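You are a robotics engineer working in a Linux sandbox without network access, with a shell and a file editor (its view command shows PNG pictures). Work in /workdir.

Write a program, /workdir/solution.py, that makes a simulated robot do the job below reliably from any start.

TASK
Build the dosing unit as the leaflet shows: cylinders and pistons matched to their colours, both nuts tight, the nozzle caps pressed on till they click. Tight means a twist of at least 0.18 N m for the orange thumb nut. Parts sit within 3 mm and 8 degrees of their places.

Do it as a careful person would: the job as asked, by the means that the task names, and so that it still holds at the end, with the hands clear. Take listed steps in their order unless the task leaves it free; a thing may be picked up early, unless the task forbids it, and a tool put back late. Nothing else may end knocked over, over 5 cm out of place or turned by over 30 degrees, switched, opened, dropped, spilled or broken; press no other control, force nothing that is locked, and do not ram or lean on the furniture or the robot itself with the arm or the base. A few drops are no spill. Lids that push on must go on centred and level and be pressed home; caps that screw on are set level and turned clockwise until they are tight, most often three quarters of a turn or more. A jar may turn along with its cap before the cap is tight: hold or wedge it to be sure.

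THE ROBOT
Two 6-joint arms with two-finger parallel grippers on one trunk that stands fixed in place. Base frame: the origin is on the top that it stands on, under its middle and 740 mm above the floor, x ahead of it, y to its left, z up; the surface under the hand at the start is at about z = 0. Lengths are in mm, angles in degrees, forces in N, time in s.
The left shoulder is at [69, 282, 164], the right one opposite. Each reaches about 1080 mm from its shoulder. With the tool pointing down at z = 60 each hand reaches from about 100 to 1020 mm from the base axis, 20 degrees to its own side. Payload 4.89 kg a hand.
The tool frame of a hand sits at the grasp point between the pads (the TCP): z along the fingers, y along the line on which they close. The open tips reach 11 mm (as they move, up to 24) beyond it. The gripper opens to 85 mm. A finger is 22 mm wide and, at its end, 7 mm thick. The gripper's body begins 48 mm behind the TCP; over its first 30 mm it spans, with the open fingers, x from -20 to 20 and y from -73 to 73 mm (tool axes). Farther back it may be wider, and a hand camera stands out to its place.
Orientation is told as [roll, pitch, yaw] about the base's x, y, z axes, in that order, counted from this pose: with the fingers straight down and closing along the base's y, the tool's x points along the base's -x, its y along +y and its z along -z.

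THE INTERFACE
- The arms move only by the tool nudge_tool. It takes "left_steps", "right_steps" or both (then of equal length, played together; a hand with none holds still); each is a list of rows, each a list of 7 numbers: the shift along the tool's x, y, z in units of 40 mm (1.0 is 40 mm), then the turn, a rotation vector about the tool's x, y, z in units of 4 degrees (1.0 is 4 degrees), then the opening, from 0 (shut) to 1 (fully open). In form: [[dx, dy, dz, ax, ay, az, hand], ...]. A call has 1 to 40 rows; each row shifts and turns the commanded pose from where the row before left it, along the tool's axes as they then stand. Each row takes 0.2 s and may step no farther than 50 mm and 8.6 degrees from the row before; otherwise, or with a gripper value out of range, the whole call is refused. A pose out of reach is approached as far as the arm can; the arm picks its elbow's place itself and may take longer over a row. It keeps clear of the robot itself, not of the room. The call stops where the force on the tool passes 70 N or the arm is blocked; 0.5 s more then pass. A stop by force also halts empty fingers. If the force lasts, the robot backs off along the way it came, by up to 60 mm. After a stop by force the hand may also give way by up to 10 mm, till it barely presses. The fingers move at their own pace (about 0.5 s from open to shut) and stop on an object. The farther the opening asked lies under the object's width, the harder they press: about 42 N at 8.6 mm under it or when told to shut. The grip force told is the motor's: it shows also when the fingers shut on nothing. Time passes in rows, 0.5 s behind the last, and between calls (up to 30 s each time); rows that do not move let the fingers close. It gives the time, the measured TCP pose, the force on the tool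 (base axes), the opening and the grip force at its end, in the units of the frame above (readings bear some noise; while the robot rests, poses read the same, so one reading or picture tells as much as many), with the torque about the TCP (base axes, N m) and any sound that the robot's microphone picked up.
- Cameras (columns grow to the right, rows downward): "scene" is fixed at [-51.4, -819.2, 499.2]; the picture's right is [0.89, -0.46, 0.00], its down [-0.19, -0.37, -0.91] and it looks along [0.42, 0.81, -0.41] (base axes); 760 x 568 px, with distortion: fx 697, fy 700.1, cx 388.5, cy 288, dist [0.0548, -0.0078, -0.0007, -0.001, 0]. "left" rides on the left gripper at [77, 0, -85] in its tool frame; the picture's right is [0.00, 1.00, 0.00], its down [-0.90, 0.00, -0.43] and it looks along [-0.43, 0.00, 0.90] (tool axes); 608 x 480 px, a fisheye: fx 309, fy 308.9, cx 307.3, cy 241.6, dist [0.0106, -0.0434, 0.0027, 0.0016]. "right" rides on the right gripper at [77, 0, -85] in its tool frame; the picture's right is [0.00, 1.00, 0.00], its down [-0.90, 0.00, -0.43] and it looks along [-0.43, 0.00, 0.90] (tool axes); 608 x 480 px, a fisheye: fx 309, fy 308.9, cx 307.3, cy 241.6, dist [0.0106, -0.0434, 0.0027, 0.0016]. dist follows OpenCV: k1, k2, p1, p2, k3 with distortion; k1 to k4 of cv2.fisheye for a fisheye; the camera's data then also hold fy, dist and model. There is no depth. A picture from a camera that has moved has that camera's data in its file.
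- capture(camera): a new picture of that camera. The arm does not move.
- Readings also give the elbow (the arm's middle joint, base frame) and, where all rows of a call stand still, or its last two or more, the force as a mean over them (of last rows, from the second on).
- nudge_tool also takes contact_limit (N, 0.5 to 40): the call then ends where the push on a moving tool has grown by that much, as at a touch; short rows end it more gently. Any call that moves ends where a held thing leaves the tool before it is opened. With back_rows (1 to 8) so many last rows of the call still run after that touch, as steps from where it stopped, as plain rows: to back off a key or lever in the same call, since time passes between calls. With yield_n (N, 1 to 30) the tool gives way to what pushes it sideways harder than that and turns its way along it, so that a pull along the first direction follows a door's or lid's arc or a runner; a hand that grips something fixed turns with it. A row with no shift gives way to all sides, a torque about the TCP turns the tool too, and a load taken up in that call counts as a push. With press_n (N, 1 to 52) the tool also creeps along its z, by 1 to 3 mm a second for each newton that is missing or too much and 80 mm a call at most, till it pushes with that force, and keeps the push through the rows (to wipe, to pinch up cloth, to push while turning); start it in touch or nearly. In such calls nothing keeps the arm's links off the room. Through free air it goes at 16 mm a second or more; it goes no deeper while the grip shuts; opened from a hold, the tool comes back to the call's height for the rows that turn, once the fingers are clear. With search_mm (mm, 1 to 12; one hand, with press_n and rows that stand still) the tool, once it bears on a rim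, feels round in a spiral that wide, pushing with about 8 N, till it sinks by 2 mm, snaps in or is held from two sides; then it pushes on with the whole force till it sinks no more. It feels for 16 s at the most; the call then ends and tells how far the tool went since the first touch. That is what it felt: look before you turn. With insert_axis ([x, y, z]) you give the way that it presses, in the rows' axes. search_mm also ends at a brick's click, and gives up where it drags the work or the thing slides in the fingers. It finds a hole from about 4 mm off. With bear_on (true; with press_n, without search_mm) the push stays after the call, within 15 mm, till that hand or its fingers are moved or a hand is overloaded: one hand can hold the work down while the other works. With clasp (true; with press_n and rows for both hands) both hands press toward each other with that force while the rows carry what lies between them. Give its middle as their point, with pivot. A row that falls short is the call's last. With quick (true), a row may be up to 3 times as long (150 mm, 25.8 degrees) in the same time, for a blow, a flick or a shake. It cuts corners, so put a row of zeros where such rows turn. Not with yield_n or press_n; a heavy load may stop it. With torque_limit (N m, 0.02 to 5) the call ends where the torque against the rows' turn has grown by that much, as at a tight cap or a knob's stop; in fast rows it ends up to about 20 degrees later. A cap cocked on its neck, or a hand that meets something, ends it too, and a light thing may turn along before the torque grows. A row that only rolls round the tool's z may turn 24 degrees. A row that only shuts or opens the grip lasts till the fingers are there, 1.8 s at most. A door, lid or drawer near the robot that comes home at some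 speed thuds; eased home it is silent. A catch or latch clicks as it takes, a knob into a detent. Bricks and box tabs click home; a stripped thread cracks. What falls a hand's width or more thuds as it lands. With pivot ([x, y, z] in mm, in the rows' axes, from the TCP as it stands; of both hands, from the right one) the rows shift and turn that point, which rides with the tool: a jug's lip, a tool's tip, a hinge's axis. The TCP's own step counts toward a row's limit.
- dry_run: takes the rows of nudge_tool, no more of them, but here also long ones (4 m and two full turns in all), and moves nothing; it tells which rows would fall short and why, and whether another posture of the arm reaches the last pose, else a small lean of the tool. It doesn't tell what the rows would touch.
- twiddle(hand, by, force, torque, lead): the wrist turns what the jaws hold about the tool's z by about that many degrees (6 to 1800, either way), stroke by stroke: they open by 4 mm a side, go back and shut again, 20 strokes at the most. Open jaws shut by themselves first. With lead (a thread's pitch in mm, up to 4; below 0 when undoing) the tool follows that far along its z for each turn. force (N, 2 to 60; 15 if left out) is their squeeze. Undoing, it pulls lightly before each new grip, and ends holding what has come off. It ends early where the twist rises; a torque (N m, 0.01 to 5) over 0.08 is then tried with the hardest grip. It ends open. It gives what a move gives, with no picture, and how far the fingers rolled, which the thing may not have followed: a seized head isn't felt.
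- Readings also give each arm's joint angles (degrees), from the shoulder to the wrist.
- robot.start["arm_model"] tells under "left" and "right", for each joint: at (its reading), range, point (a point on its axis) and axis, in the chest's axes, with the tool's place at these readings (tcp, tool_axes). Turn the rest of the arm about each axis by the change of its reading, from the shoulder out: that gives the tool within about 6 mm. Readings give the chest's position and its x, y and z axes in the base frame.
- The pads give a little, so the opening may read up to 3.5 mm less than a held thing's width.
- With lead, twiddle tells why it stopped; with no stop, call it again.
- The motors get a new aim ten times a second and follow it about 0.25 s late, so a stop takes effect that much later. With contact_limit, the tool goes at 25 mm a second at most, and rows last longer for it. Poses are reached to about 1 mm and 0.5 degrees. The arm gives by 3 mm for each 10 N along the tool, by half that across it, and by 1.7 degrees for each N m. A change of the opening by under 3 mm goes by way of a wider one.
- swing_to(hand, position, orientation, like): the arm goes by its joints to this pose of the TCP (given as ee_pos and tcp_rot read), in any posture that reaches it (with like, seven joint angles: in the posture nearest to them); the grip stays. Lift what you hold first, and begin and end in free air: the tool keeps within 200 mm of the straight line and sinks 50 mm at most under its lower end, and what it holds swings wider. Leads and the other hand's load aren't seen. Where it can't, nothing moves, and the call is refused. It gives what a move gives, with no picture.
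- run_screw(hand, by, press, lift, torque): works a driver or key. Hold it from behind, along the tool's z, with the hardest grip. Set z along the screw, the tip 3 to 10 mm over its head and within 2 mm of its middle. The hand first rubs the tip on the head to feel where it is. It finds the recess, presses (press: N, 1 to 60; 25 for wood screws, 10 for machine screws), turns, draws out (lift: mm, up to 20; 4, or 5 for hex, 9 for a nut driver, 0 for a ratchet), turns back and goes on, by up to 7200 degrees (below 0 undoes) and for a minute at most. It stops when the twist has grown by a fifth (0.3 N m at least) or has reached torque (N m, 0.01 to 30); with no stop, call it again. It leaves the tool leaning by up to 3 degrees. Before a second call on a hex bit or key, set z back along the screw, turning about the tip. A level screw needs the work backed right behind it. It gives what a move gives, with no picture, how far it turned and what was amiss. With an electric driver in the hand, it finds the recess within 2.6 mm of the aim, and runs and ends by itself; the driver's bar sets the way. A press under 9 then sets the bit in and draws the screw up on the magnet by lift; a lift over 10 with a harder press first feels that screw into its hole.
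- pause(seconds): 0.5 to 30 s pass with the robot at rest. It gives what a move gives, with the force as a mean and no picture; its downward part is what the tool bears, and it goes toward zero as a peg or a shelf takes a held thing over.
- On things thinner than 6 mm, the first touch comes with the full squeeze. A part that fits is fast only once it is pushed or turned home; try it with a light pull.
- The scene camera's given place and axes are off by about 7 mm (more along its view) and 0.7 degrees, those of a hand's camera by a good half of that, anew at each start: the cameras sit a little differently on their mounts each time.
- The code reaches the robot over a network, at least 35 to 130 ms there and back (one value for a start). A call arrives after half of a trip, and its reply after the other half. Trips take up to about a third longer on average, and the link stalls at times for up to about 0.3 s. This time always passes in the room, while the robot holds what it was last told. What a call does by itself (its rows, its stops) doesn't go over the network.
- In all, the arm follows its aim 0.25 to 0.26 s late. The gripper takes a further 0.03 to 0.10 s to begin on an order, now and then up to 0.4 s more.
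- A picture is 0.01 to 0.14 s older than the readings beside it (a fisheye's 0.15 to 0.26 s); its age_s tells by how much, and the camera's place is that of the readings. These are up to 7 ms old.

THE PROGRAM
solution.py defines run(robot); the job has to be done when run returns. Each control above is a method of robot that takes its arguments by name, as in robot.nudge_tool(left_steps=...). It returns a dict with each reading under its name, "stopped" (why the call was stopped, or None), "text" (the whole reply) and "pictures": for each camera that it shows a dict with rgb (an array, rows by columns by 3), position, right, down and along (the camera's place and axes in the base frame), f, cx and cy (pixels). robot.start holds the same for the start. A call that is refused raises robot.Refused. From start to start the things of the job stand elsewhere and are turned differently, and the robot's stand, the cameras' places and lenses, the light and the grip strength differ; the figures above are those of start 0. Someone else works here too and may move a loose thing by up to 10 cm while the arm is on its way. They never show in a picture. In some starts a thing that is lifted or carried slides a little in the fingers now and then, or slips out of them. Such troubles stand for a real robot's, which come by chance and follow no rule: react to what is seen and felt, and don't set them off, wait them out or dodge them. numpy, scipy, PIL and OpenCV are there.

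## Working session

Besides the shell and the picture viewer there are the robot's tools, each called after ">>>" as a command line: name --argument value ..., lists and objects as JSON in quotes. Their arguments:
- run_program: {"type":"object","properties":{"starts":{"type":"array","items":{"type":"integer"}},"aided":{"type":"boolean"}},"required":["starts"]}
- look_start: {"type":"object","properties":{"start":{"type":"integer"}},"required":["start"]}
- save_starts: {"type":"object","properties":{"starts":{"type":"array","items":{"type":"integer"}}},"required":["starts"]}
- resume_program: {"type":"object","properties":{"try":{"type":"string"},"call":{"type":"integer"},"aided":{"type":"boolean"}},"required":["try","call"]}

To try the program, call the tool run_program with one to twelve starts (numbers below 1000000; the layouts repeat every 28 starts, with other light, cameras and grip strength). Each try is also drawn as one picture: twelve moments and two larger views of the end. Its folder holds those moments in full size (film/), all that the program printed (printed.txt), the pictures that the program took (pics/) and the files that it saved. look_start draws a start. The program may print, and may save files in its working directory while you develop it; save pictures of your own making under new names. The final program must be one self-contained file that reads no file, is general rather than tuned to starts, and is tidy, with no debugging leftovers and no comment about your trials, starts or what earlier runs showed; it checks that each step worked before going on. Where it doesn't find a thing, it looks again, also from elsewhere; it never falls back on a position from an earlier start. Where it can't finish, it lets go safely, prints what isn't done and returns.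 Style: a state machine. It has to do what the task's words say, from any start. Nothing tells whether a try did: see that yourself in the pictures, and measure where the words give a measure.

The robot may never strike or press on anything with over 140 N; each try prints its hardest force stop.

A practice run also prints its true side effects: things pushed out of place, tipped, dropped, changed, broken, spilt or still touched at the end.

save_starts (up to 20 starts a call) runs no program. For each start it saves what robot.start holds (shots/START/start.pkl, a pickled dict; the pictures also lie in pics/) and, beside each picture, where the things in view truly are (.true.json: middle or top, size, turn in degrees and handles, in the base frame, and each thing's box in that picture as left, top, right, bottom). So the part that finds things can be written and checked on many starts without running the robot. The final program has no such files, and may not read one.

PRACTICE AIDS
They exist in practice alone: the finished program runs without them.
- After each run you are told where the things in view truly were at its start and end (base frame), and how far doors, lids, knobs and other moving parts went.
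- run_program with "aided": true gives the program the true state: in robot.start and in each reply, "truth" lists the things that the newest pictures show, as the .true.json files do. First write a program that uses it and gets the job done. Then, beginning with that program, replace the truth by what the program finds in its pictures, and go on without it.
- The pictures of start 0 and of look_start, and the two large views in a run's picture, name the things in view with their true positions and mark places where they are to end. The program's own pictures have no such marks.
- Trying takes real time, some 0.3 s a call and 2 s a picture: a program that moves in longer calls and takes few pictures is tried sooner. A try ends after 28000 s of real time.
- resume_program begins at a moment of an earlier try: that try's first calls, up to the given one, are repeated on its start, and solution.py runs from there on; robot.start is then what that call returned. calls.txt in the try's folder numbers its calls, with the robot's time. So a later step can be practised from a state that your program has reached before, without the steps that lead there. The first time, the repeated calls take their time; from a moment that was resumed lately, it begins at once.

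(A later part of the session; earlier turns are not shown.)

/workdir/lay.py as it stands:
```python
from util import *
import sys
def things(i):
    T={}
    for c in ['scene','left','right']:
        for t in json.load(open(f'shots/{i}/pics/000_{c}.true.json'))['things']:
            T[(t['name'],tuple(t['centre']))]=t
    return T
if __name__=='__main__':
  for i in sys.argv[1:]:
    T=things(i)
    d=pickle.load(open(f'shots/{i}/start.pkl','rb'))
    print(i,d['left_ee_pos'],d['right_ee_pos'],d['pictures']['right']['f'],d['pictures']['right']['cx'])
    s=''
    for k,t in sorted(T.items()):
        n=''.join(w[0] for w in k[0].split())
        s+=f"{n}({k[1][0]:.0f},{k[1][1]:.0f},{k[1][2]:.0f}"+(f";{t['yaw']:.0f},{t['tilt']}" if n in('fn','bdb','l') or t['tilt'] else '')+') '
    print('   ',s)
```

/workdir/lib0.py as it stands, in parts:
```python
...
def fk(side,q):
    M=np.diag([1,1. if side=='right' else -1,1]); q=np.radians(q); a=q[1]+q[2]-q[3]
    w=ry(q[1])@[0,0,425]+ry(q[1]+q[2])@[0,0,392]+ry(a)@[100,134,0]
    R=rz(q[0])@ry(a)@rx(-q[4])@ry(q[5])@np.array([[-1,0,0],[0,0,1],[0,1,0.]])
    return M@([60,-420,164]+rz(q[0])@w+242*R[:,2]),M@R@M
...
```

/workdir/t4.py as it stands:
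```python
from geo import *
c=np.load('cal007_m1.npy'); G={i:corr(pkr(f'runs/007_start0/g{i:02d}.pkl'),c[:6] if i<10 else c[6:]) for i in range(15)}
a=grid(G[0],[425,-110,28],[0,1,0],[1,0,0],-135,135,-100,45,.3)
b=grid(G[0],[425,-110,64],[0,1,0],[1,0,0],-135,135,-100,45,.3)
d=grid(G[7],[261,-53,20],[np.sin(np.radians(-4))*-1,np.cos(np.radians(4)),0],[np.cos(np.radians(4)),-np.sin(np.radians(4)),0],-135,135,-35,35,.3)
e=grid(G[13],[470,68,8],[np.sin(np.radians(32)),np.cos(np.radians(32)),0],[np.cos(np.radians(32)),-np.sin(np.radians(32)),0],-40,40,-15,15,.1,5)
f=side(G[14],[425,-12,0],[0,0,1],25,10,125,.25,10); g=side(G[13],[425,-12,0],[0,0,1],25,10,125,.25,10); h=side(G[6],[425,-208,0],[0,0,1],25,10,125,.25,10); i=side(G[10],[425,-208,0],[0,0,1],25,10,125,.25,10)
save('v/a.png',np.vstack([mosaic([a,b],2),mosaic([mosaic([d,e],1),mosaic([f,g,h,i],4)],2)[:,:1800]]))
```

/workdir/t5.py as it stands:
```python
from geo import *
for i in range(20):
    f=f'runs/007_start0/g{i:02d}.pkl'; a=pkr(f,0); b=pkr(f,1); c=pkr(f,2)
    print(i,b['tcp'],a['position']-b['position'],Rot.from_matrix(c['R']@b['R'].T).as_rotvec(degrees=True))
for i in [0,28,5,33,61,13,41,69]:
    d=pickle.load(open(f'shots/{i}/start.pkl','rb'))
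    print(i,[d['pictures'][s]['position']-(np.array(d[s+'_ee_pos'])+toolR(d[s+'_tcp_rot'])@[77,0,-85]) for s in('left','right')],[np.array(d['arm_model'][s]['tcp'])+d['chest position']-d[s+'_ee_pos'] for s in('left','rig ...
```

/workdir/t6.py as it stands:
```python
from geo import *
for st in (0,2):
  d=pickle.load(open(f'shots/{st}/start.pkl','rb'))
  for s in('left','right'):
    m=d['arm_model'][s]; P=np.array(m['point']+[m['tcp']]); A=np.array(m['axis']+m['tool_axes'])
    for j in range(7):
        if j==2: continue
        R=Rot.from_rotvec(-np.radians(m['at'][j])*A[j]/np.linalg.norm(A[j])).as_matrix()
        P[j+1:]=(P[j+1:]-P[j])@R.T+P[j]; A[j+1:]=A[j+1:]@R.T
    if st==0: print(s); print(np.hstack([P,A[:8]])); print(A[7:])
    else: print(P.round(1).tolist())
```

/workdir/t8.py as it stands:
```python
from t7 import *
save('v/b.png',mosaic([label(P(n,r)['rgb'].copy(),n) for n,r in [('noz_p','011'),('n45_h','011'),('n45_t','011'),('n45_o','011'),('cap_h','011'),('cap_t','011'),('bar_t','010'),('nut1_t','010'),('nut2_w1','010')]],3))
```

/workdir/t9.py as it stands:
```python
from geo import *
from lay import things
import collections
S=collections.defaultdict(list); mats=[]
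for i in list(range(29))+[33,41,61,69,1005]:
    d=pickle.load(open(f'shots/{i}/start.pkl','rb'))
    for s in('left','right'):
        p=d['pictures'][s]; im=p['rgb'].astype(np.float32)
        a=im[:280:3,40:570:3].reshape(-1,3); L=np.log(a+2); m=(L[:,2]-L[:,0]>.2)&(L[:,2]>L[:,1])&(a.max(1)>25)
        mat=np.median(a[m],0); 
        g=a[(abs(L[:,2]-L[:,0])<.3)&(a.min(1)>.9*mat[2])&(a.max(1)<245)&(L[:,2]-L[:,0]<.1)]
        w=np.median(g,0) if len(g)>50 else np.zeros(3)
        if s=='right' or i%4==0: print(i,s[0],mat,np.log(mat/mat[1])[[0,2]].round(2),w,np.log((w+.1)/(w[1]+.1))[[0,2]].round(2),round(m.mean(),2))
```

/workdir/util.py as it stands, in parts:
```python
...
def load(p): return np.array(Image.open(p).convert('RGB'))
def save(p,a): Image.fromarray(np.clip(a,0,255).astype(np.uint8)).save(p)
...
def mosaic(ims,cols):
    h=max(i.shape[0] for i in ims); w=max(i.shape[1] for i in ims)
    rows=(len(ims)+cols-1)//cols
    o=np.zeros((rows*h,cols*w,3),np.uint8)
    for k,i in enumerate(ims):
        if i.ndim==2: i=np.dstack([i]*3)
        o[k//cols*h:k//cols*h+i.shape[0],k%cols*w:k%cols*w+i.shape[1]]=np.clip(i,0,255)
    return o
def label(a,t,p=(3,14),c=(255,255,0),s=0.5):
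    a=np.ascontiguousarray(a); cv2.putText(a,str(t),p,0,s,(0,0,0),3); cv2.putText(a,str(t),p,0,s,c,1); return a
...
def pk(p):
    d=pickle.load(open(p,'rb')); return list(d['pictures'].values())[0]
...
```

View /workdir/start0/pics/000_scene.png

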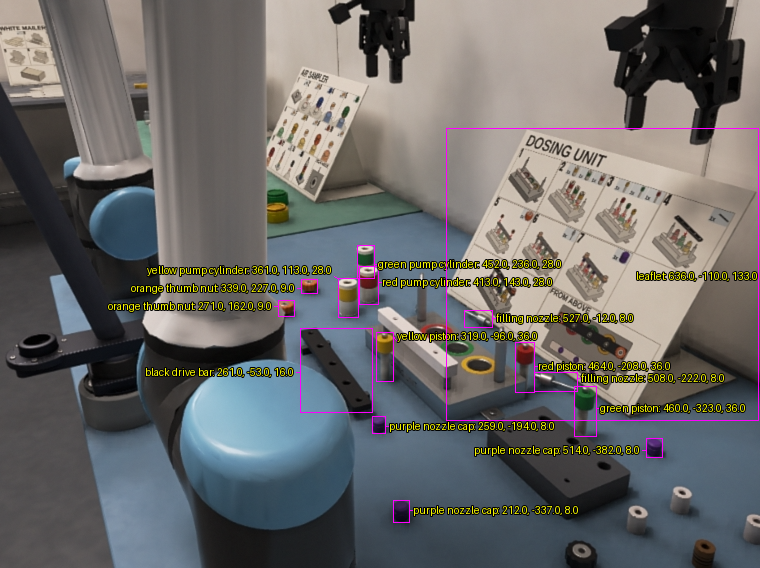

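```bash
cd /workdir && python3 -c "
from geo import *
ims=[label(pk('runs/007_start0/g%02d.pkl'%i)['rgb'].copy(),i) for i in (0,1,6,7,8,9)]
save('v/a.png',mosaic(ims,3))
ims=[label(pk('runs/007_start0/g%02d.pkl'%i)['rgb'].copy(),i) for i in (10,12,13,14,16,18)]
save('v/b.png',mosaic(ims,3))
"; cat t7.py; for i in 0 1 2 3 4 5 6 7 8 9 10 11 12 13; do python3 lay.py $i; done
```

```text
from geo import *
c=np.load('cal007_m1.npy'); C={'right':c[:6],'left':c[6:]}
def P(n,run='009'):
    p=pkr(glob.glob(f'runs/{run}*/{n}.pkl')[0]); return corr(p,C[p['side']])
if __name__=='__main__':
  ims=[]
  for k in range(5):
    p=P(f's{k}'); t=np.array(p['read']['right_ee_pos'])
    ims.append(grid(p,t,[1,0,0],[0,0,-1],-125 if k==0 else -85,60 if k==0 else 85,-230,35,.3,20))
  save('v/a.png',mosaic([ims[i] for i in (0,1,2,3,4)],3))
  save('v/b.png',mosaic([label(P(n)['rgb'].copy(),n) for n in ['cylg_h','cylg_p','cylg_t','cyl_o','pisg_h','pisg_t','pis_o','pis_s','done3']],3))
0 [534.8, 315.7, 341.8] [583.7, -271.1, 342.8] 309.0 307.3
    bdb(261,-53,16;-94,0) fn(470,68,8;-32,90) fn(508,-222,8;-155,90) fn(527,-12,8;11,90) gp(460,-323,36) gpc(452,236,28) l(636,-110,133;-90,0) otn(271,162,9) otn(339,227,9) pnc(212,-337,8) pnc(259,-194,8) pnc(514,-382,8) rp(464,-208,36) rpc(413,143,28) yp(319,-96,36) ypc(361,113,28) 
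1 [496.2, 261.8, 383.4] [522.2, -205.1, 356.4] 309.0 307.3
    bdb(275,-13,16;-86,0) fn(205,69,8;67,90) fn(305,-34,8;-157,90) fn(492,-88,8;-163,90) gp(484,-295,36) gpc(324,251,28) l(636,-60,133;-90,0) otn(478,259,9) otn(598,192,9) pnc(132,-193,8) pnc(218,-208,8) pnc(306,-204,8) rp(496,-188,36) rpc(484,164,28) yp(494,44,36) ypc(398,105,28) 
2 [401.3, 532.5, 300.9] [386.6, 38.0, 372.8] 309.0 307.3
    bdb(167,100,16;-90,0) fn(25,-130,8;-126,90) fn(368,46,8;14,90) fn(453,-293,8;160,90) gp(115,-113,36) gpc(222,44,28) l(514,20,133;-86,0) otn(303,241,9) otn(319,314,9) pnc(192,-155,8) pnc(208,-9,8) pnc(365,-94,8) rp(371,-215,36) rpc(269,383,28) yp(373,-168,36) ypc(434,370,28) 
3 [549.5, 114.1, 348.0] [650.8, -444.3, 323.2] 309.0 307.3
    bdb(271,-83,16;-96,0) fn(179,-290,8;-43,90) fn(501,-451,8;98,90) fn(502,-316,8;-46,90) gp(281,-269,36) gpc(208,-130,28) otn(430,112,9) otn(433,44,9) pnc(250,-359,8) pnc(291,-423,8) pnc(490,-405,8) rp(488,-173,36) rpc(339,61,28) r(467,-510,11) yp(444,-283,36) ypc(313,187,28) 
4 [478.3, 573.2, 299.1] [388.1, 13.5, 371.6] 309.0 307.3
    bdb(230,126,16;-88,0) fn(153,-190,8;158,90) fn(187,-107,8;25,90) fn(291,-153,8;-179,90) gp(250,-101,36) gpc(102,135,28) l(580,77,133;-91,0) otn(340,346,9) otn(386,192,9) pnc(213,-200,8) pnc(264,-44,8) pnc(270,-238,8) rp(395,-84,36) rpc(289,213,28) yp(466,-218,36) ypc(358,243,28) 
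5 [481.8, 287.7, 331.7] [544.5, -134.7, 327.8] 309.0 307.3
    bdb(240,51,16;-78,0) fn(266,-360,8;92,90) fn(461,-85,27;-62,25) fn(477,-307,8;-38,90) gp(286,-175,36) gpc(385,132,28) l(621,-49,133;-89,0) otn(316,205,9) otn(532,276,9) pnc(161,-189,8) pnc(225,-263,8) pnc(234,-188,8) rp(324,-128,36) rpc(322,130,28) yp(210,-132,36) ypc(336,334,28) 
6 [509.8, 384.7, 333.2] [538.6, -157.2, 331.2] 309.0 307.3
    bdb(267,0,16;-90,0) fn(247,-268,8;-81,90) fn(348,-187,8;-75,90) fn(521,-174,8;150,90) gp(139,-243,36) gpc(208,76,28) l(636,-60,133;-90,0) otn(337,165,9) otn(485,-168,9) pnc(195,-47,8) pnc(201,-103,8) pnc(479,-323,8) rp(327,-99,36) rpc(404,187,28) yp(330,-146,36) ypc(527,235,28) 
7 [589.3, 299.6, 347.2] [545.6, -129.9, 306.2] 309.0 307.3
    bdb(217,-26,16;-92,0) fn(226,-211,8;-83,90) fn(306,-146,8;82,90) fn(454,-117,8;10,90) gp(150,-293,36) gpc(273,173,28) l(586,-10,133;-90,0) otn(415,213,9) otn(428,115,9) pnc(129,40,8) pnc(244,-308,8) pnc(430,-296,8) rp(321,-360,36) rpc(614,238,28) yp(155,-119,36) ypc(359,190,28) 
8 [535.7, 356.9, 328.7] [540.9, -149.3, 323.7] 309.0 307.3
    bdb(143,86,16;-89,0) fn(201,-156,8;0,90) fn(402,-23,8;76,90) fn(414,-272,8;157,90) gp(371,-28,36) gpc(53,115,28) l(536,40,133;-90,0) otn(260,273,9) otn(386,38,9) pnc(228,-84,8) pnc(392,-210,8) pnc(412,94,8) rp(401,-136,36) rpc(298,192,28) yp(84,31,36) ypc(222,37,28) 
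9 [480.1, 424.6, 337.0] [558.9, -49.4, 357.8] 309.0 307.3
    bdb(187,29,16;-105,0) fn(192,-277,8;-67,90) fn(284,-364,8;-131,90) fn(439,56,8;161,90) gp(437,-207,36) gpc(368,169,28) l(586,-60,133;-90,0) otn(313,244,9) otn(417,281,9) pnc(128,-315,8) pnc(139,-132,8) pnc(442,-305,8) rp(275,-69,36) rpc(491,298,28) yp(141,-194,36) ypc(549,199,28) 
10 [596.6, 289.0, 353.9] [535.8, -167.0, 290.4] 309.0 307.3
    bdb(270,11,16;-91,0) fn(230,-129,8;-91,90) fn(306,-213,8;0,90) fn(327,-35,8;-164,90) gp(494,-286,36) gpc(206,79,28) l(636,-60,133;-90,0) otn(503,-31,9) otn(582,215,9) pnc(162,-205,8) pnc(473,93,8) pnc(513,-108,8) rp(500,-179,36) rpc(385,116,28) yp(252,-312,36) ypc(369,222,28) 
11 [536.7, 164.0, 313.1] [513.4, -226.6, 339.0] 309.0 307.3
    bdb(166,-54,16;-95,0) fn(225,-229,8;-12,90) fn(349,-241,8;-55,90) fn(386,-28,8;-137,90) gp(98,-285,36) gpc(278,96,28) l(528,-115,133;-91,0) otn(337,53,9) otn(394,30,9) pnc(70,-94,8) pnc(194,-301,8) pnc(397,-120,8) rp(395,-191,36) rpc(196,99,28) yp(225,-179,36) ypc(269,266,28) 
12 [511.5, 230.6, 308.0] [510.4, -232.8, 368.7] 309.0 307.3
    bdb(271,-66,16;-87,0) fn(120,-267,8;-87,90) fn(283,-369,8;34,90) fn(470,-280,8;36,90) gp(154,-354,36) gpc(318,122,28) l(615,-106,133;-89,0) otn(361,184,9) otn(425,265,9) pnc(136,-93,8) pnc(194,-119,8) pnc(324,-303,8) rp(327,-139,36) rpc(261,108,28) yp(164,-216,36) ypc(606,174,28) 
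13 [461.8, 318.5, 364.0] [549.3, -115.1, 346.9] 309.0 307.3
    bdb(254,5,16;-108,0) fn(160,-243,8;139,90) fn(179,-168,8;177,90) fn(448,-397,8;168,90) gp(74,-277,10;23,84) gpc(114,33,28) l(586,-110,133;-90,0) otn(200,199,9) otn(439,-105,9) pnc(140,-77,8) pnc(173,20,8) pnc(441,-196,8) rp(235,-297,36) rpc(549,200,28) yp(430,-254,36) ypc(358,259,28) 
```

View /workdir/v/a.png

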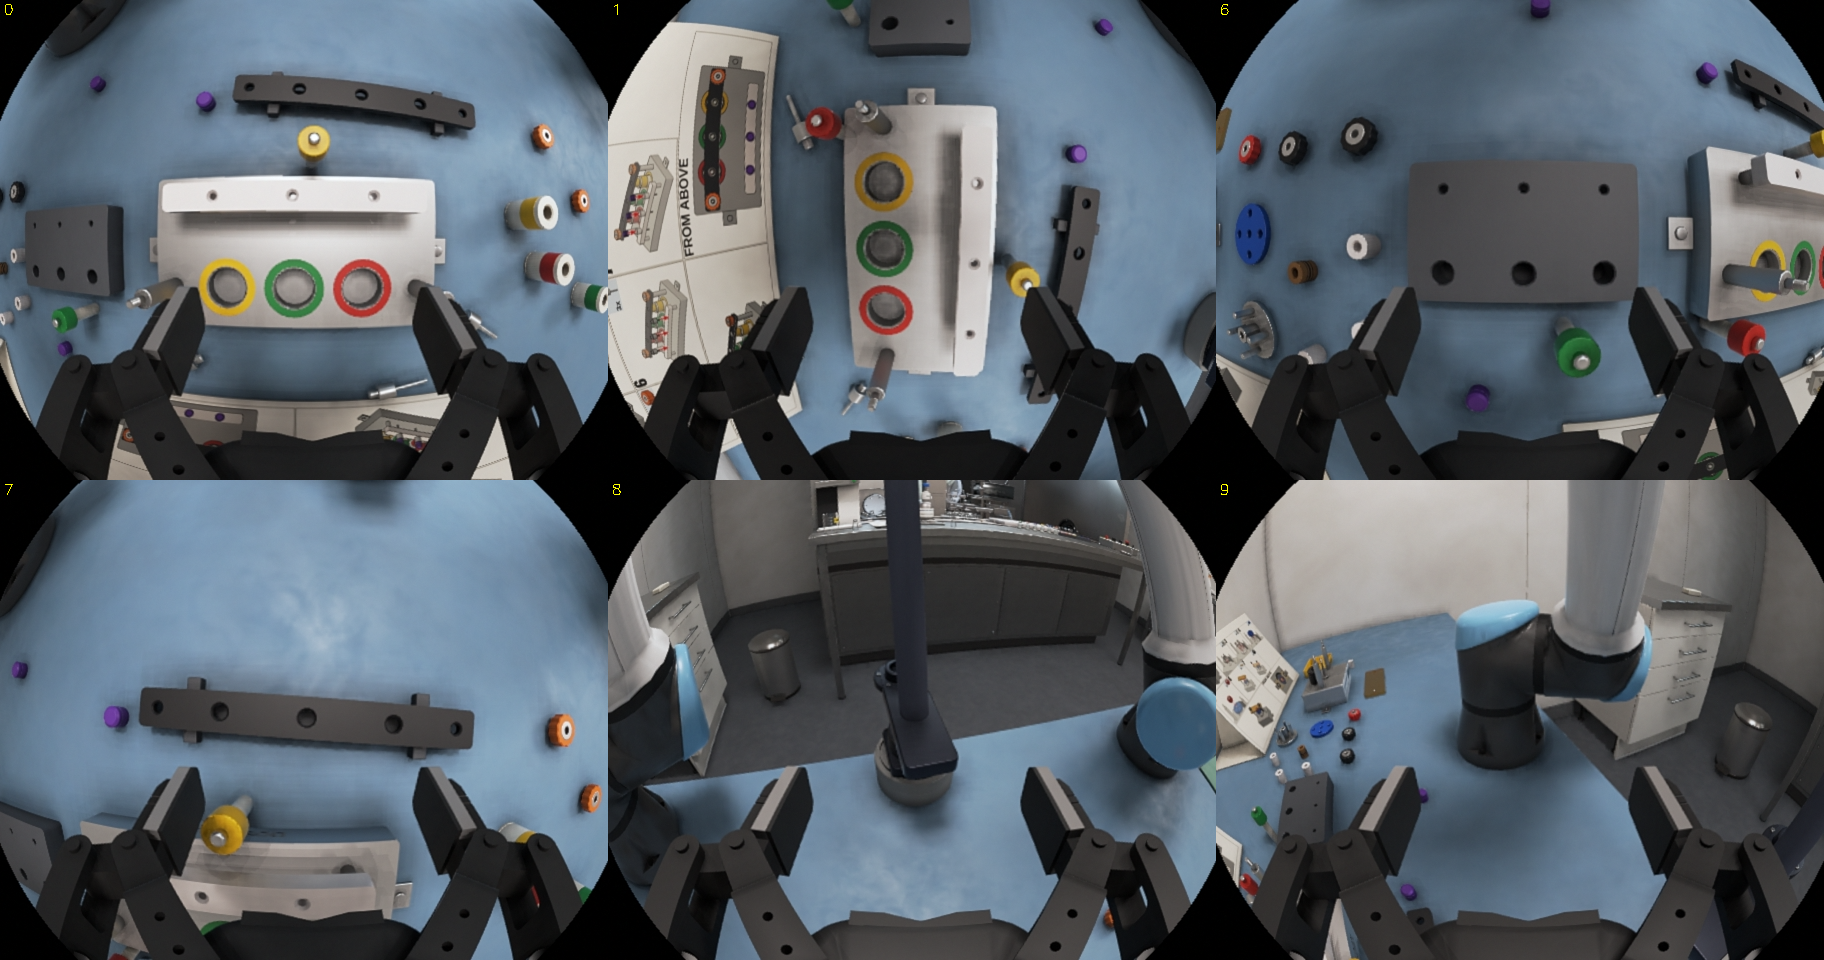

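View /workdir/v/b.png

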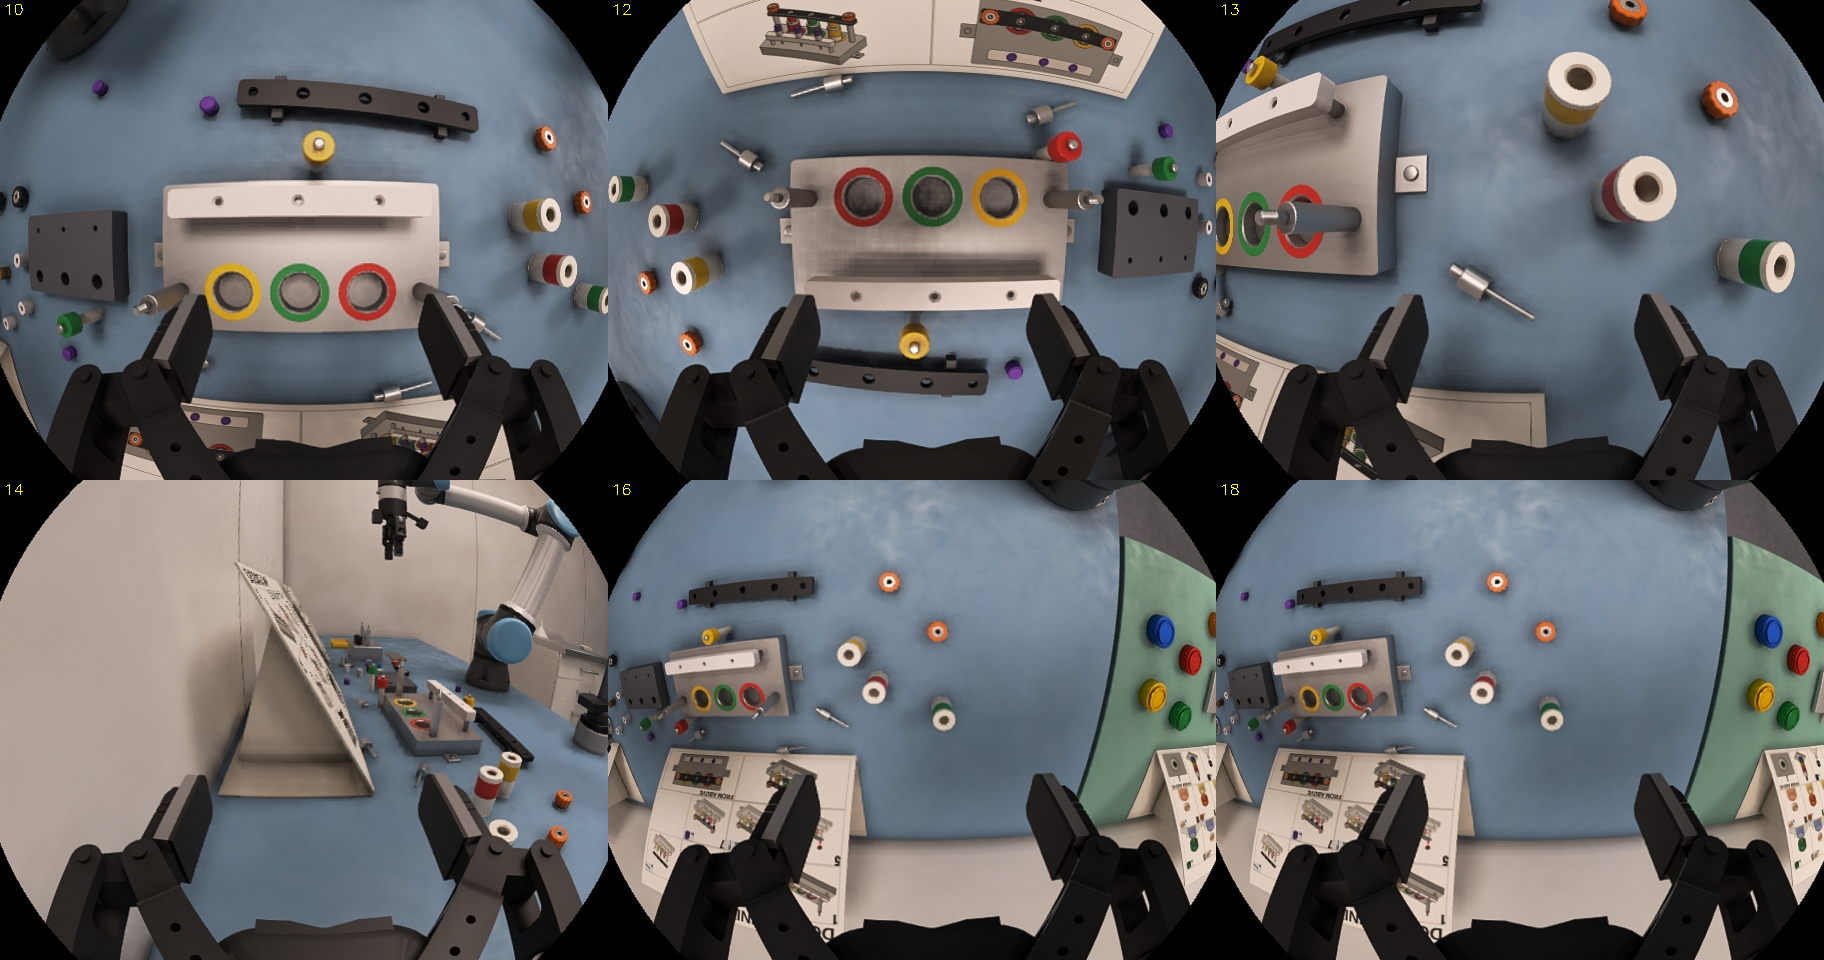

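```bash
cd /workdir && df -h . | tail -1; du -sh runs shots; ls runs runs/011_start0 runs/011_start0/pics | head -80; head -20 runs/011_start0/calls.txt | cut -c1-200; cat runs/011_start0/pics/$(ls runs/011_start0/pics | grep json | tail -1); python3 -c "
import pickle
d=pickle.load(open('runs/011_start0/laid.pkl','rb')); print(d.keys()); print({k:v for k,v in d['pictures']['right'].items() if k!='rgb'}); print(d['text']); print(d['read'])
"; for i in 14 15 16 17 18 19 20 21 22 23 24 25 26 27; do python3 lay.py $i; done
```

```text
/dev/vda        252G  1.7G   80G   3% /
152M	runs
143M	shots
runs:
003_start2
004_start0
005_start0
007_start0
008_start0
009_start0
010_start0
011_start0

runs/011_start0:
calls.txt
cap_d.pkl
cap_h.pkl
cap_p.pkl
cap_t.pkl
film
film.png
laid.pkl
log.txt
n45_d.pkl
n45_h.pkl
n45_l.pkl
n45_o.pkl
n45_o2.pkl
n45_o3.pkl
n45_p.pkl
n45_s0.pkl
n45_s2.pkl
n45_t.pkl
noz_h.pkl
noz_l.pkl
noz_p.pkl
pics
printed.txt
solution.py

runs/011_start0/pics:
000_left.json
000_left.png
000_right.json
000_right.png
000_scene.json
000_scene.png
004_left.json
004_left.png
013_left.json
013_left.png
017_left.json
017_left.png
024_left.json
024_left.png
027_left.json
027_left.png
033_left.json
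033_left.png
036_left.json
036_left.png
041_left.json
041_left.png
044_right.json
044_right.png
046_right.json
046_right.png
055_right.json
055_right.png
065_right.json
065_right.png
076_right.json
076_right.png
084_left.json
084_left.png
085_right.json
085_right.png
092_right.json
092_right.png
101_right.json
101_right.png
113_right.json
113_right.png
1 4.0 s nudge_tool
2 5.6 s nudge_tool
3 5.7 s capture
4 7.7 s nudge_tool
5 8.5 s nudge_tool
6 9.3 s nudge_tool
7 10.1 s nudge_tool
8 10.9 s nudge_tool
9 11.7 s nudge_tool
10 12.5 s nudge_tool
11 12.6 s capture
12 13.6 s nudge_tool
13 16.0 s nudge_tool
14 16.1 s capture
15 18.7 s nudge_tool
16 21.1 s nudge_tool
17 23.1 s nudge_tool
18 24.1 s nudge_tool
19 25.6 s nudge_tool
20 25.8 s capture
{"position": [280.9, -55.6, 231.2], "right": [0.0002, 1.0, 0.0015], "down": [0.9017, -0.0008, 0.4322], "along": [0.4322, 0.0013, -0.9017], "f": 309.0, "cx": 307.3, "cy": 241.6, "fy": 308.9, "dist": [0.0106, -0.0434, 0.0027, 0.0016], "model": "fisheye", "age_s": 0.177}dict_keys(['stopped', 'text', 'taken', 'truth', 'pictures', 'read'])
14 [487.0, 527.0, 317.1] [387.6, -23.9, 382.4] 309.0 307.3
    bdb(268,171,16;-83,0) fn(200,-113,8;170,90) fn(242,-36,8;-4,90) fn(497,-200,8;-148,90) gp(314,-165,36) gpc(472,265,28) l(636,40,133;-90,0) otn(194,54,9) otn(489,57,9) pnc(147,-280,8) pnc(306,-37,8) pnc(442,222,8) rp(154,-78,36) rpc(458,328,28) yp(300,-251,36) ypc(332,196,28) 
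15 [473.1, 301.6, 374.5] [549.9, -111.1, 285.8] 309.0 307.3
    bdb(205,112,16;-88,0) fn(136,4,8;166,90) fn(178,-183,8;-68,90) fn(224,-73,8;163,90) gp(252,-261,36) gpc(450,17,28) l(586,-10,133;-90,0) otn(273,-86,9) otn(449,275,9) pnc(215,-391,8) pnc(444,-30,8) pnc(454,-115,8) rp(70,-49,36) rpc(273,183,28) yp(375,141,36) ypc(446,206,28) 
16 [562.2, 415.9, 355.3] [534.6, -170.3, 330.1] 309.0 307.3
    bdb(256,42,16;-104,0) fn(214,-128,8;-71,90) fn(506,-103,8;57,90) fn(566,-334,8;130,90) gp(284,-358,36) gpc(617,253,28) l(636,-60,133;-90,0) otn(330,150,9) otn(420,230,9) pnc(251,-178,8) pnc(272,-109,8) pnc(474,-202,8) rp(214,-375,36) rpc(440,118,28) yp(141,20,36) ypc(494,260,28) 
17 [536.5, 164.4, 297.0] [508.5, -237.2, 370.3] 309.0 307.3
    bdb(215,-46,16;-87,0) fn(124,-155,8;-112,90) fn(167,-272,8;165,90) fn(219,-351,8;10,90) gp(219,-202,36) gpc(610,179,28) l(579,-98,133;-90,0) otn(399,66,9) otn(445,-63,9) pnc(445,-158,8) pnc(447,-286,8) pnc(466,-359,8) rp(420,-214,36) rpc(103,5,28) yp(504,-428,36) ypc(280,80,28) 
18 [652.1, 316.1, 301.1] [539.5, -154.4, 365.0] 309.0 307.3
    bdb(218,-19,16;-91,0) fn(154,-152,8;143,90) fn(475,-244,8;-75,90) fn(489,-198,8;-75,90) gp(295,-326,36) gpc(451,254,28) l(636,-60,133;-90,0) otn(277,105,9) otn(500,-34,9) pnc(248,-232,8) pnc(262,-288,8) pnc(504,-114,8) rp(297,-75,36) rpc(332,170,28) yp(463,106,36) ypc(412,118,28) 
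19 [522.1, 205.6, 391.3] [488.7, -275.7, 309.9] 309.0 307.3
    bdb(172,-92,16;-88,0) fn(220,-396,8;39,90) fn(244,-236,8;-1,90) fn(439,-359,8;48,90) gp(76,-271,36) gpc(517,136,28) l(586,-160,133;-90,0) otn(386,39,9) otn(436,1,9) pnc(232,-146,8) pnc(454,-277,8) pnc(509,-431,8) rp(234,-302,36) rpc(458,217,28) yp(443,-225,36) ypc(450,-99,28) 
20 [537.5, 358.9, 360.4] [554.6, -82.8, 360.3] 309.0 307.3
    bdb(264,111,16;-86,0) fn(238,-224,8;37,90) fn(341,-272,8;-148,90) fn(479,-212,8;11,90) gp(306,-126,36) gpc(180,65,28) l(616,30,133;-89,0) otn(300,277,9) otn(512,307,9) pnc(219,-287,8) pnc(257,-131,8) pnc(314,-58,8) rp(330,36,36) rpc(205,130,28) yp(199,-90,36) ypc(407,238,28) 
21 [532.9, 175.2, 334.3] [572.9, -241.5, 346.4] 309.0 307.3
    bdb(284,-99,16;-91,0) fn(285,-308,8;8,90) fn(491,-386,8;162,90) fn(516,-120,8;156,90) gp(310,-383,36) gpc(300,171,28) l(636,-160,133;-90,0) otn(176,-104,9) otn(404,25,9) pnc(210,-183,8) pnc(225,-108,8) pnc(243,-228,8) rp(317,-245,36) rpc(293,65,28) yp(497,-128,36) ypc(494,142,28) 
22 [525.8, 196.0, 374.7] [522.8, -203.7, 391.9] 309.0 307.3
    bdb(271,-50,16;-74,0) fn(162,-41,8;-30,90) fn(544,-367,8;-28,90) fn(576,-376,8;-71,90) gp(502,-197,36) gpc(456,128,28) l(634,-99,133;-90,0) otn(232,152,9) otn(525,228,9) pnc(198,-203,8) pnc(250,-239,8) pnc(307,-392,8) rp(470,-122,36) rpc(373,59,28) yp(482,-276,36) ypc(478,50,28) 
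23 [553.2, 303.8, 365.2] [587.8, -184.4, 340.2] 309.0 307.3
    bdb(292,-13,16;-88,0) fn(303,-278,8;0,90) fn(415,-151,8;-38,90) fn(531,-348,8;70,90) gp(563,-285,36) gpc(500,-52,28) l(636,-10,133;-90,0) otn(227,177,9) otn(498,287,9) pnc(122,26,8) pnc(276,-181,8) pnc(474,-155,8) rp(217,-133,36) rpc(363,251,28) yp(231,-375,36) ypc(417,234,28) 
24 [507.8, 238.7, 332.4] [545.9, -128.5, 353.1] 309.0 307.3
    bdb(267,0,16;-90,0) fn(188,-84,8;128,90) fn(375,133,8;76,90) fn(492,-173,8;-83,90) gp(212,-16,36) gpc(473,314,28) l(636,-60,133;-90,0) otn(169,99,9) otn(213,153,9) pnc(112,-211,8) pnc(306,-126,8) pnc(493,-236,8) rp(285,-173,36) rpc(501,-55,28) yp(252,-268,36) ypc(420,190,28) 
25 [611.7, 273.4, 353.6] [514.8, -222.9, 313.5] 309.0 307.3
    bdb(236,61,16;-105,0) fn(293,-85,8;107,90) fn(322,23,8;12,90) fn(370,-84,8;-79,90) gp(485,-95,36) gpc(430,213,28) otn(438,334,9) otn(503,373,9) pnc(319,-269,8) pnc(325,-233,8) pnc(406,269,8) rp(481,-226,36) rpc(480,117,28) r(467,-310,11) yp(243,-154,36) ypc(476,-30,28) 
26 [601.6, 303.7, 297.6] [543.5, -138.8, 304.0] 309.0 307.3
    bdb(255,18,16;-89,0) fn(288,-322,8;-64,90) fn(318,-138,8;-160,90) fn(374,-232,8;20,90) gp(486,-139,36) gpc(336,112,28) l(620,3,133;-93,0) otn(301,227,9) otn(462,137,9) pnc(174,-19,8) pnc(301,-219,8) pnc(315,182,8) rp(358,-236,36) rpc(386,201,28) yp(242,-250,36) ypc(166,178,28) 
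27 [540.9, 149.3, 298.1] [580.6, -379.3, 285.6] 309.0 307.3
    bdb(212,-50,16;-90,0) fn(94,-251,8;-110,90) fn(201,-432,8;-137,90) fn(447,-405,8;16,90) gp(265,-188,36) gpc(272,-44,28) l(568,-144,133;-92,0) otn(230,137,9) otn(381,46,9) pnc(117,32,8) pnc(159,-68,8) pnc(193,-322,8) rp(236,-313,36) rpc(285,116,28) yp(133,-141,36) ypc(97,-21,28) Traceback (most recent call last):
  File "<string>", line 3, in <module>
    d=pickle.load(open('runs/011_start0/laid.pkl','rb')); print(d.keys()); print({k:v for k,v in d['pictures']['right'].items() if k!='rgb'}); print(d['text']); print(d['read'])
                                                                                                 ~~~~~~~~~~~~~^^^^^^^^^
KeyError: 'right'
```

```bash
cd /workdir && python3 -c "
from lay import *
for i in (3,25):
    for k,t in things(i).items():
        if k[0].startswith('r') and len(k[0].split())==1: print(t)
print(list(things(0).values())[:3])
ims=[label(load(f'shots/{i}/pics/000_{c}.png'),(i,c)) for i in (3,25,22) for c in ('scene','right')]
save('v/a.png',mosaic(ims,2))
"
```

```text
{'name': 'roller', 'centre': [467.0, -510.0, 11.0], 'size': [17.0, 17.0, 22.0], 'yaw': 90.0, 'tilt': 0, 'foot_top_z': [0.0, 22.0], 'box': [243, 20, 262, 37]}
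{'name': 'roller', 'centre': [467.0, -310.0, 11.0], 'size': [17.0, 17.0, 22.0], 'yaw': 90.0, 'tilt': 0, 'foot_top_z': [0.0, 22.0], 'box': [231, 120, 248, 135]}
[{'name': 'red pump cylinder', 'centre': [413.0, 143.0, 28.0], 'size': [30.0, 30.0, 56.0], 'yaw': 10.0, 'tilt': 0, 'foot_top_z': [0.0, 56.0], 'box': [538, 61, 581, 105]}, {'name': 'red piston', 'centre': [464.0, -208.0, 36.0], 'size': [22.0, 22.0, 71.0], 'yaw': -49.0, 'tilt': 0, 'foot_top_z': [0.0, 71.0], 'box': [349, 58, 374, 79]}, {'name': 'filling nozzle', 'centre': [470.0, 68.0, 8.0], 'size': [16.0, 16.0, 59.0], 'yaw': -32.0, 'tilt': 90, 'foot_top_z': [0.0, 16.0], 'box': [509, 89, 534, 117]}]
```

View /workdir/v/a.png

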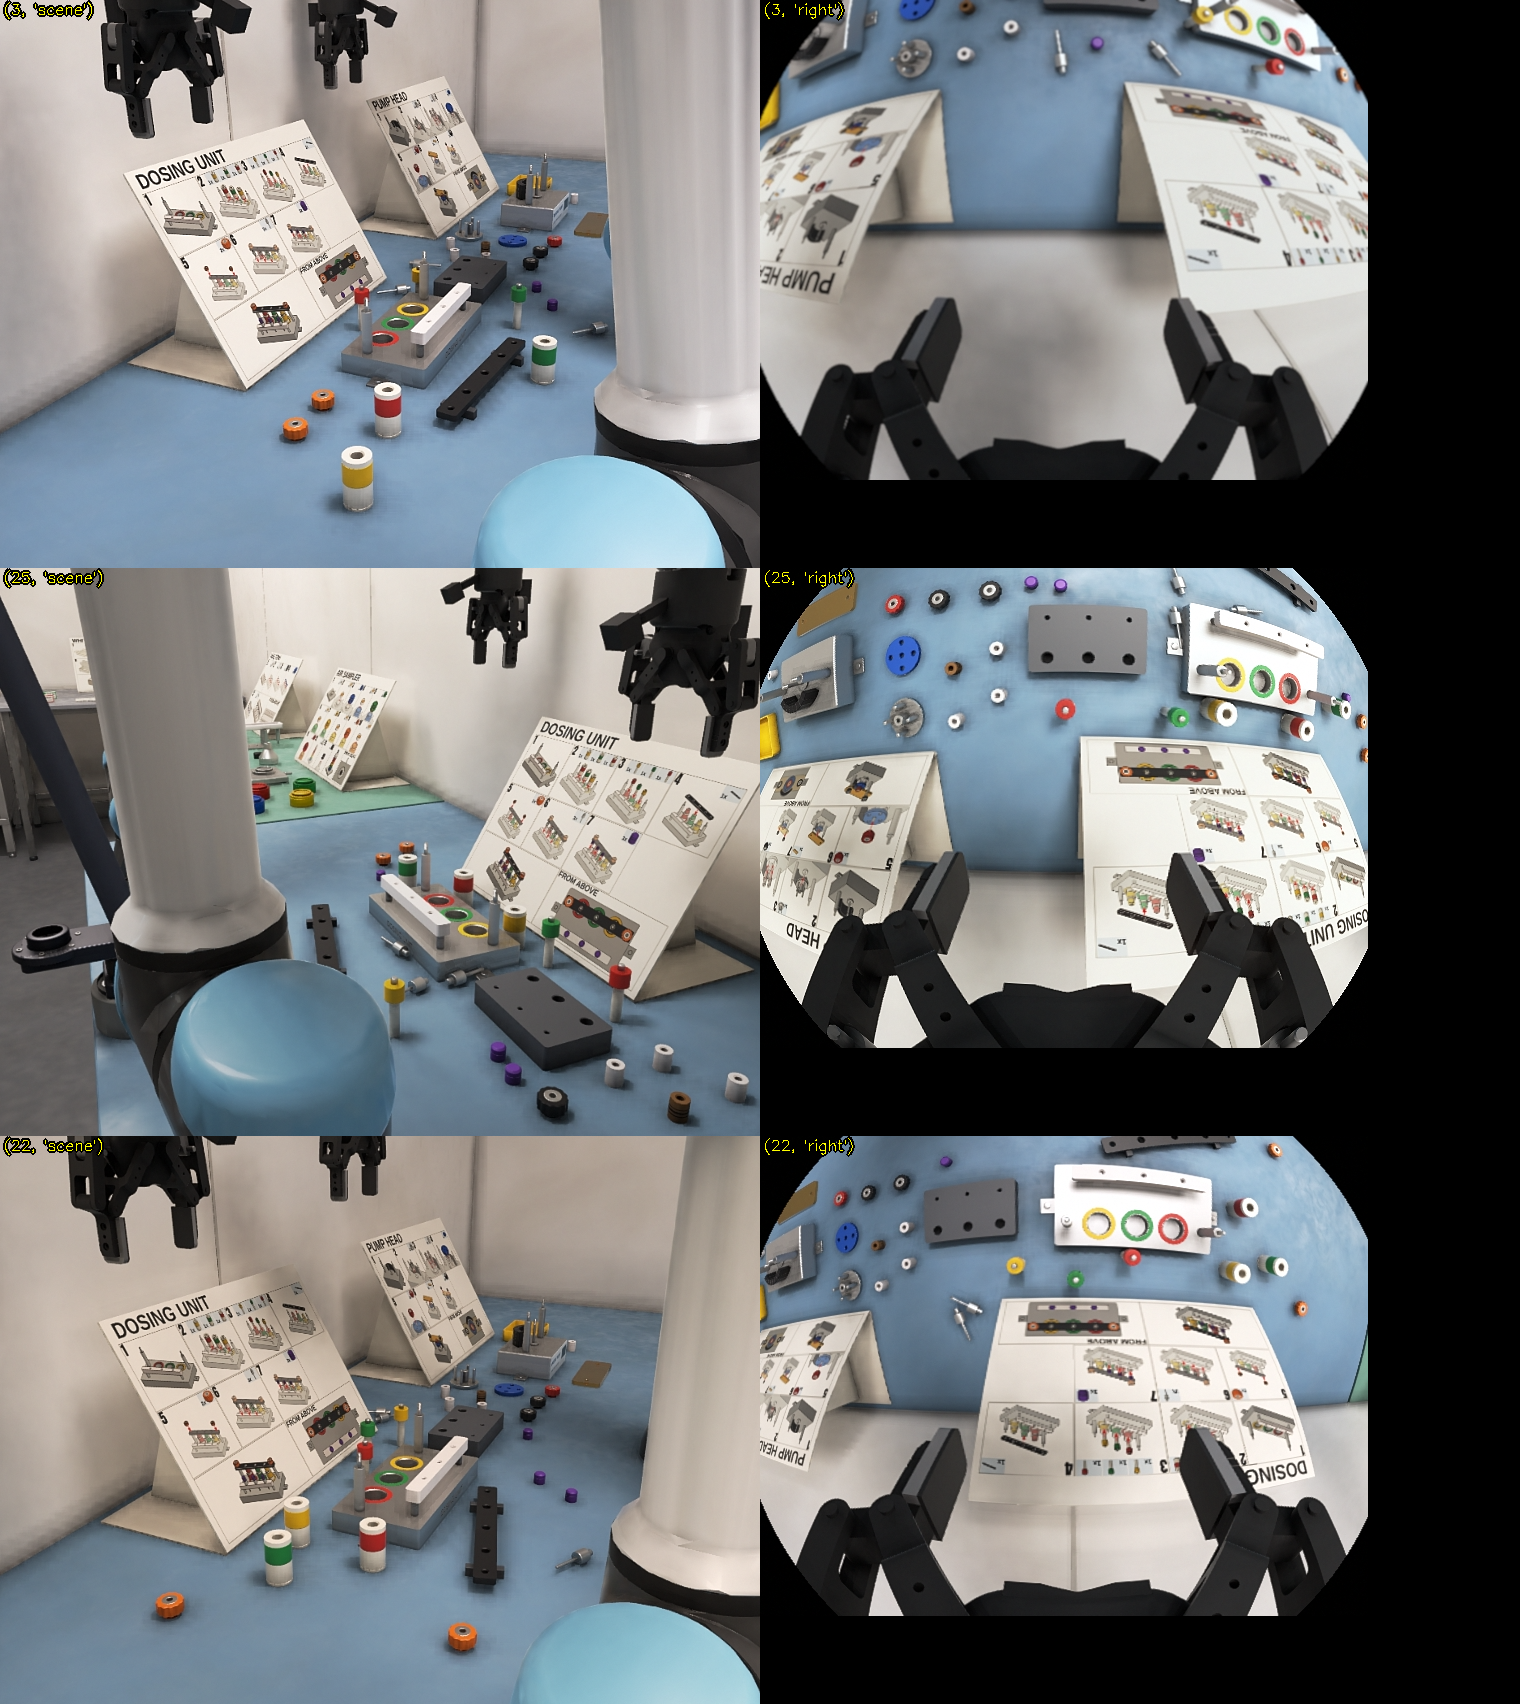

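```bash
mkdir -p /workdir/src /workdir/old && cd /workdir && mv t1.py t2.py t3.py t4.py t5.py t6.py t8.py t9.py old/ && cp solution.py old/solution_exp.py
cat > src/m0_geometry.py <<'EOF'
"""Builds the dosing unit: cylinders, pistons, drive bar, thumb nuts, nozzles and caps.

Lengths are in mm and angles in degrees. A pose is a 4 x 4 matrix in the robot's base frame.
"""
import itertools

import cv2
import numpy as np
from scipy import ndimage
from scipy.optimize import least_squares
from scipy.spatial.transform import Rotation

# ---------------------------------------------------------------- geometry

X, Y, Z = np.eye(3)
TOOL_DOWN = np.diag([-1.0, 1.0, -1.0])


def norm(v):
    return np.linalg.norm(v, axis=-1)


def unit(v):
    return v / np.maximum(norm(v), 1e-9)[..., None]


def heading(angle):
    """The level direction at this angle from the base's x."""
    return np.array([np.cos(np.radians(angle)), np.sin(np.radians(angle)), 0.0])


def bearing(v):
    return float(np.degrees(np.arctan2(v[1], v[0])))


def angle_between(a, b):
    return float(np.degrees(np.arccos(np.clip(unit(a) @ unit(b), -1, 1))))


def rotation(vector):
    return cv2.Rodrigues(np.radians(np.asarray(vector, float)))[0]


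def rotation_vector(matrix):
    return Rotation.from_matrix(matrix).as_rotvec(degrees=True)


def pose(place=(0, 0, 0), axes=np.eye(3)):
    result = np.eye(4)
    result[:3, :3], result[:3, 3] = axes, place
    return result


def inverse(frame):
    return pose(-frame[:3, :3].T @ frame[:3, 3], frame[:3, :3].T)


def carry(frame, points):
    """Points given in a frame, told in that frame's parent."""
    return np.asarray(points, float) @ frame[:3, :3].T + frame[:3, 3]


def shifted(frame, by):
    return pose(frame[:3, 3] + by, frame[:3, :3])


def pointing_down(place, yaw):
    """The tool pose with the fingers straight down and the camera looking along yaw."""
    return pose(place, rotation(Z * yaw) @ TOOL_DOWN)


def across(axis):
    """Two directions square to an axis and to each other."""
    first = unit(np.cross(axis, X if abs(axis[2]) > 0.7 else Z))
    return first, np.cross(axis, first)


def circle(centre, axis, radius, count=36):
    """Points on a circle, and the outward direction at each."""
    first, second = across(axis)
    turn = (np.arange(count)[:, None] + 0.5) * 2 * np.pi / count
    outward = np.cos(turn) * first + np.sin(turn) * second
    return centre + radius * outward, outward


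def lattice(*ranges):
    return np.stack(np.meshgrid(*ranges, indexing='ij'), -1).reshape(-1, len(ranges))


# ---------------------------------------------------------------- the arms' build

ARM_FOOT = np.array([60.0, -420.0, 164.0])  # of the right arm; the left is its mirror image
UPPER_ARM, FOREARM, WRIST_DROP, WRIST_SIDE, TOOL_LENGTH = 425.0, 392.0, 100.0, 134.0, 242.0
JOINT_LOW = np.array([-165, -90, 12, -60, 14, -171])
JOINT_HIGH = np.array([165, 107, 159, 268, 164, 171])
MIRROR = {'right': np.eye(4), 'left': np.diag([1.0, -1.0, 1.0, 1.0])}
FLANGE = np.array([[-1.0, 0, 0], [0, 0, 1], [0, 1, 0]])


def link_frames(joints):
    """Frames of the right arm at its shoulder, elbow, first wrist joint and tool."""
    swing = rotation(Z * joints[0])
    upper = swing @ rotation(Y * joints[1])
    fore = upper @ rotation(Y * joints[2])
    wrist = fore @ rotation(-Y * joints[3])
    tool = wrist @ rotation(-X * joints[4]) @ rotation(Y * joints[5]) @ FLANGE
    elbow = ARM_FOOT + UPPER_ARM * upper[:, 2]
    hand = elbow + FOREARM * fore[:, 2]
    tcp = hand + wrist @ [WRIST_DROP, WRIST_SIDE, 0] + TOOL_LENGTH * tool[:, 2]
    return pose(ARM_FOOT, upper), pose(elbow, fore), pose(hand, wrist), pose(tcp, tool)


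def tool_pose(side, joints):
    return MIRROR[side] @ link_frames(joints)[3] @ MIRROR[side]


def solve_joints(side, tool):
    """The joint angles, elbow up, that give this tool pose; None if out of reach."""
    tool = MIRROR[side] @ tool @ MIRROR[side]
    wrist = tool[:3, 3] - TOOL_LENGTH * tool[:3, 2] - ARM_FOOT
    if norm(wrist[:2]) < WRIST_SIDE + 25:
        return None
    swing = np.arctan2(wrist[1], wrist[0]) - np.arcsin(WRIST_SIDE / norm(wrist[:2]))
    back = rotation(-Z * np.degrees(swing))
    axes = back @ tool[:3, :3]
    pitch = np.arctan2(-axes[0, 2], -axes[2, 2])
    drop = np.array([np.cos(pitch), 0, -np.sin(pitch)])
    out, _, up = back @ wrist - WRIST_DROP * drop
    bend = (out ** 2 + up ** 2 - UPPER_ARM ** 2 - FOREARM ** 2) / (2 * UPPER_ARM * FOREARM)
    if abs(bend) > 1:
        return None
    elbow = np.arccos(bend)
    lift = np.arctan2(out, up) - np.arctan2(FOREARM * np.sin(elbow), UPPER_ARM + FOREARM * bend)
    joints = np.degrees([swing, lift, elbow, lift + elbow - pitch,
                         np.arccos(np.clip(axes[1, 2], -1, 1)),
                         np.arctan2(drop @ axes[:, 1], -drop @ axes[:, 0])])
    return joints if (joints > JOINT_LOW).all() and (joints < JOINT_HIGH).all() else None
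EOF
cat > t_k.py <<'EOF'
exec(open('src/m0_geometry.py').read())
import lib0,time
np.set_printoptions(precision=1,suppress=True)
for side in ('right','left'):
    q=np.array([20,10,80,70,100,40.]); T=tool_pose(side,q); p,R=lib0.fk(side,q); print(T[:3,3]-p,np.abs(T[:3,:3]-R).max(),solve_joints(side,T))
t=time.time()
for i in range(1000): solve_joints('left',T)
print(time.time()-t)
for p,y in [((300,-120,330),0),((470,-120,330),0),((470,-350,330),0),((330,-350,330),-90),((200,-150,330),-135),((400,-480,400),0)]:
    print(p,y,solve_joints('right',pointing_down(p,y)))
import pickle
d=pickle.load(open('shots/0/start.pkl','rb')); print(d.keys()); print(d['text'])
EOF
python3 t_k.py
```

```text
[ 0. -0.  0.] 1.1102230246251565e-16 [ 20.  10.  80.  70. 100.  40.]
[0. 0. 0.] 1.1102230246251565e-16 [ 20.  10.  80.  70. 100.  40.]
0.052658796310424805
(300, -120, 330) 0 [ 30.9 -18.1 107.5  89.4  90.   30.9]
(470, -120, 330) 0 [20.9 -0.2 92.7 92.5 90.  20.9]
(470, -350, 330) 0 [ -9.1 -13.4 104.2  90.8  90.   -9.1]
(330, -350, 330) -90 [-14.2 -34.9 116.2  81.3  90.   75.8]
(200, -150, 330) -135 None
(400, -480, 400) 0 [-32.8 -22.7 100.1  77.3  90.  -32.8]
dict_keys(['stopped', 'text', 't', 'left_ee_pos', 'left_tcp_rot', 'left_force', 'left_wrist_torque', 'left_finger_gap', 'left_grasp_force', 'left_joint angles', 'left_elbow', 'right_ee_pos', 'right_tcp_rot', 'right_force', 'right_wrist_torque', 'right_finger_gap', 'right_grasp_force', 'right_joint angles', 'right_elbow', 'chest position', 'chest axes', 'pictures', 'arm_model'])
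t: 0.0
left_ee_pos: [534.8, 315.7, 341.8]
left_tcp_rot: [0.0, 0.0, 0.0]
left_force: [-0.3, 0.0, 0.0]
left_wrist_torque: [0.01, 0.0, 0.03]
left_finger_gap: 85.3
left_grasp_force: 0.2
left_joint angles: [-3.6, -3.3, 0.0, 94.0, 90.7, 90.0, -3.6]
left_elbow: [33.6, 410.6, 587.0]
right_ee_pos: [583.7, -271.1, 342.8]
right_tcp_rot: [0.0, 0.0, 0.0]
right_force: [-0.9, -0.4, 0.4]
right_wrist_torque: [-0.01, 0.01, 0.0]
right_finger_gap: 85.3
right_grasp_force: 0.1
right_joint angles: [1.6, 4.8, 0.0, 85.6, 90.4, 90.0, 1.6]
right_elbow: [94.9, -413.5, 589.8]
chest position: [0.0, 0.2, 163.9]
chest axes: [[1.0, 0.0, 0.0], [0.0, 1.0, 0.0], [0.0, 0.0, 1.0]]
```

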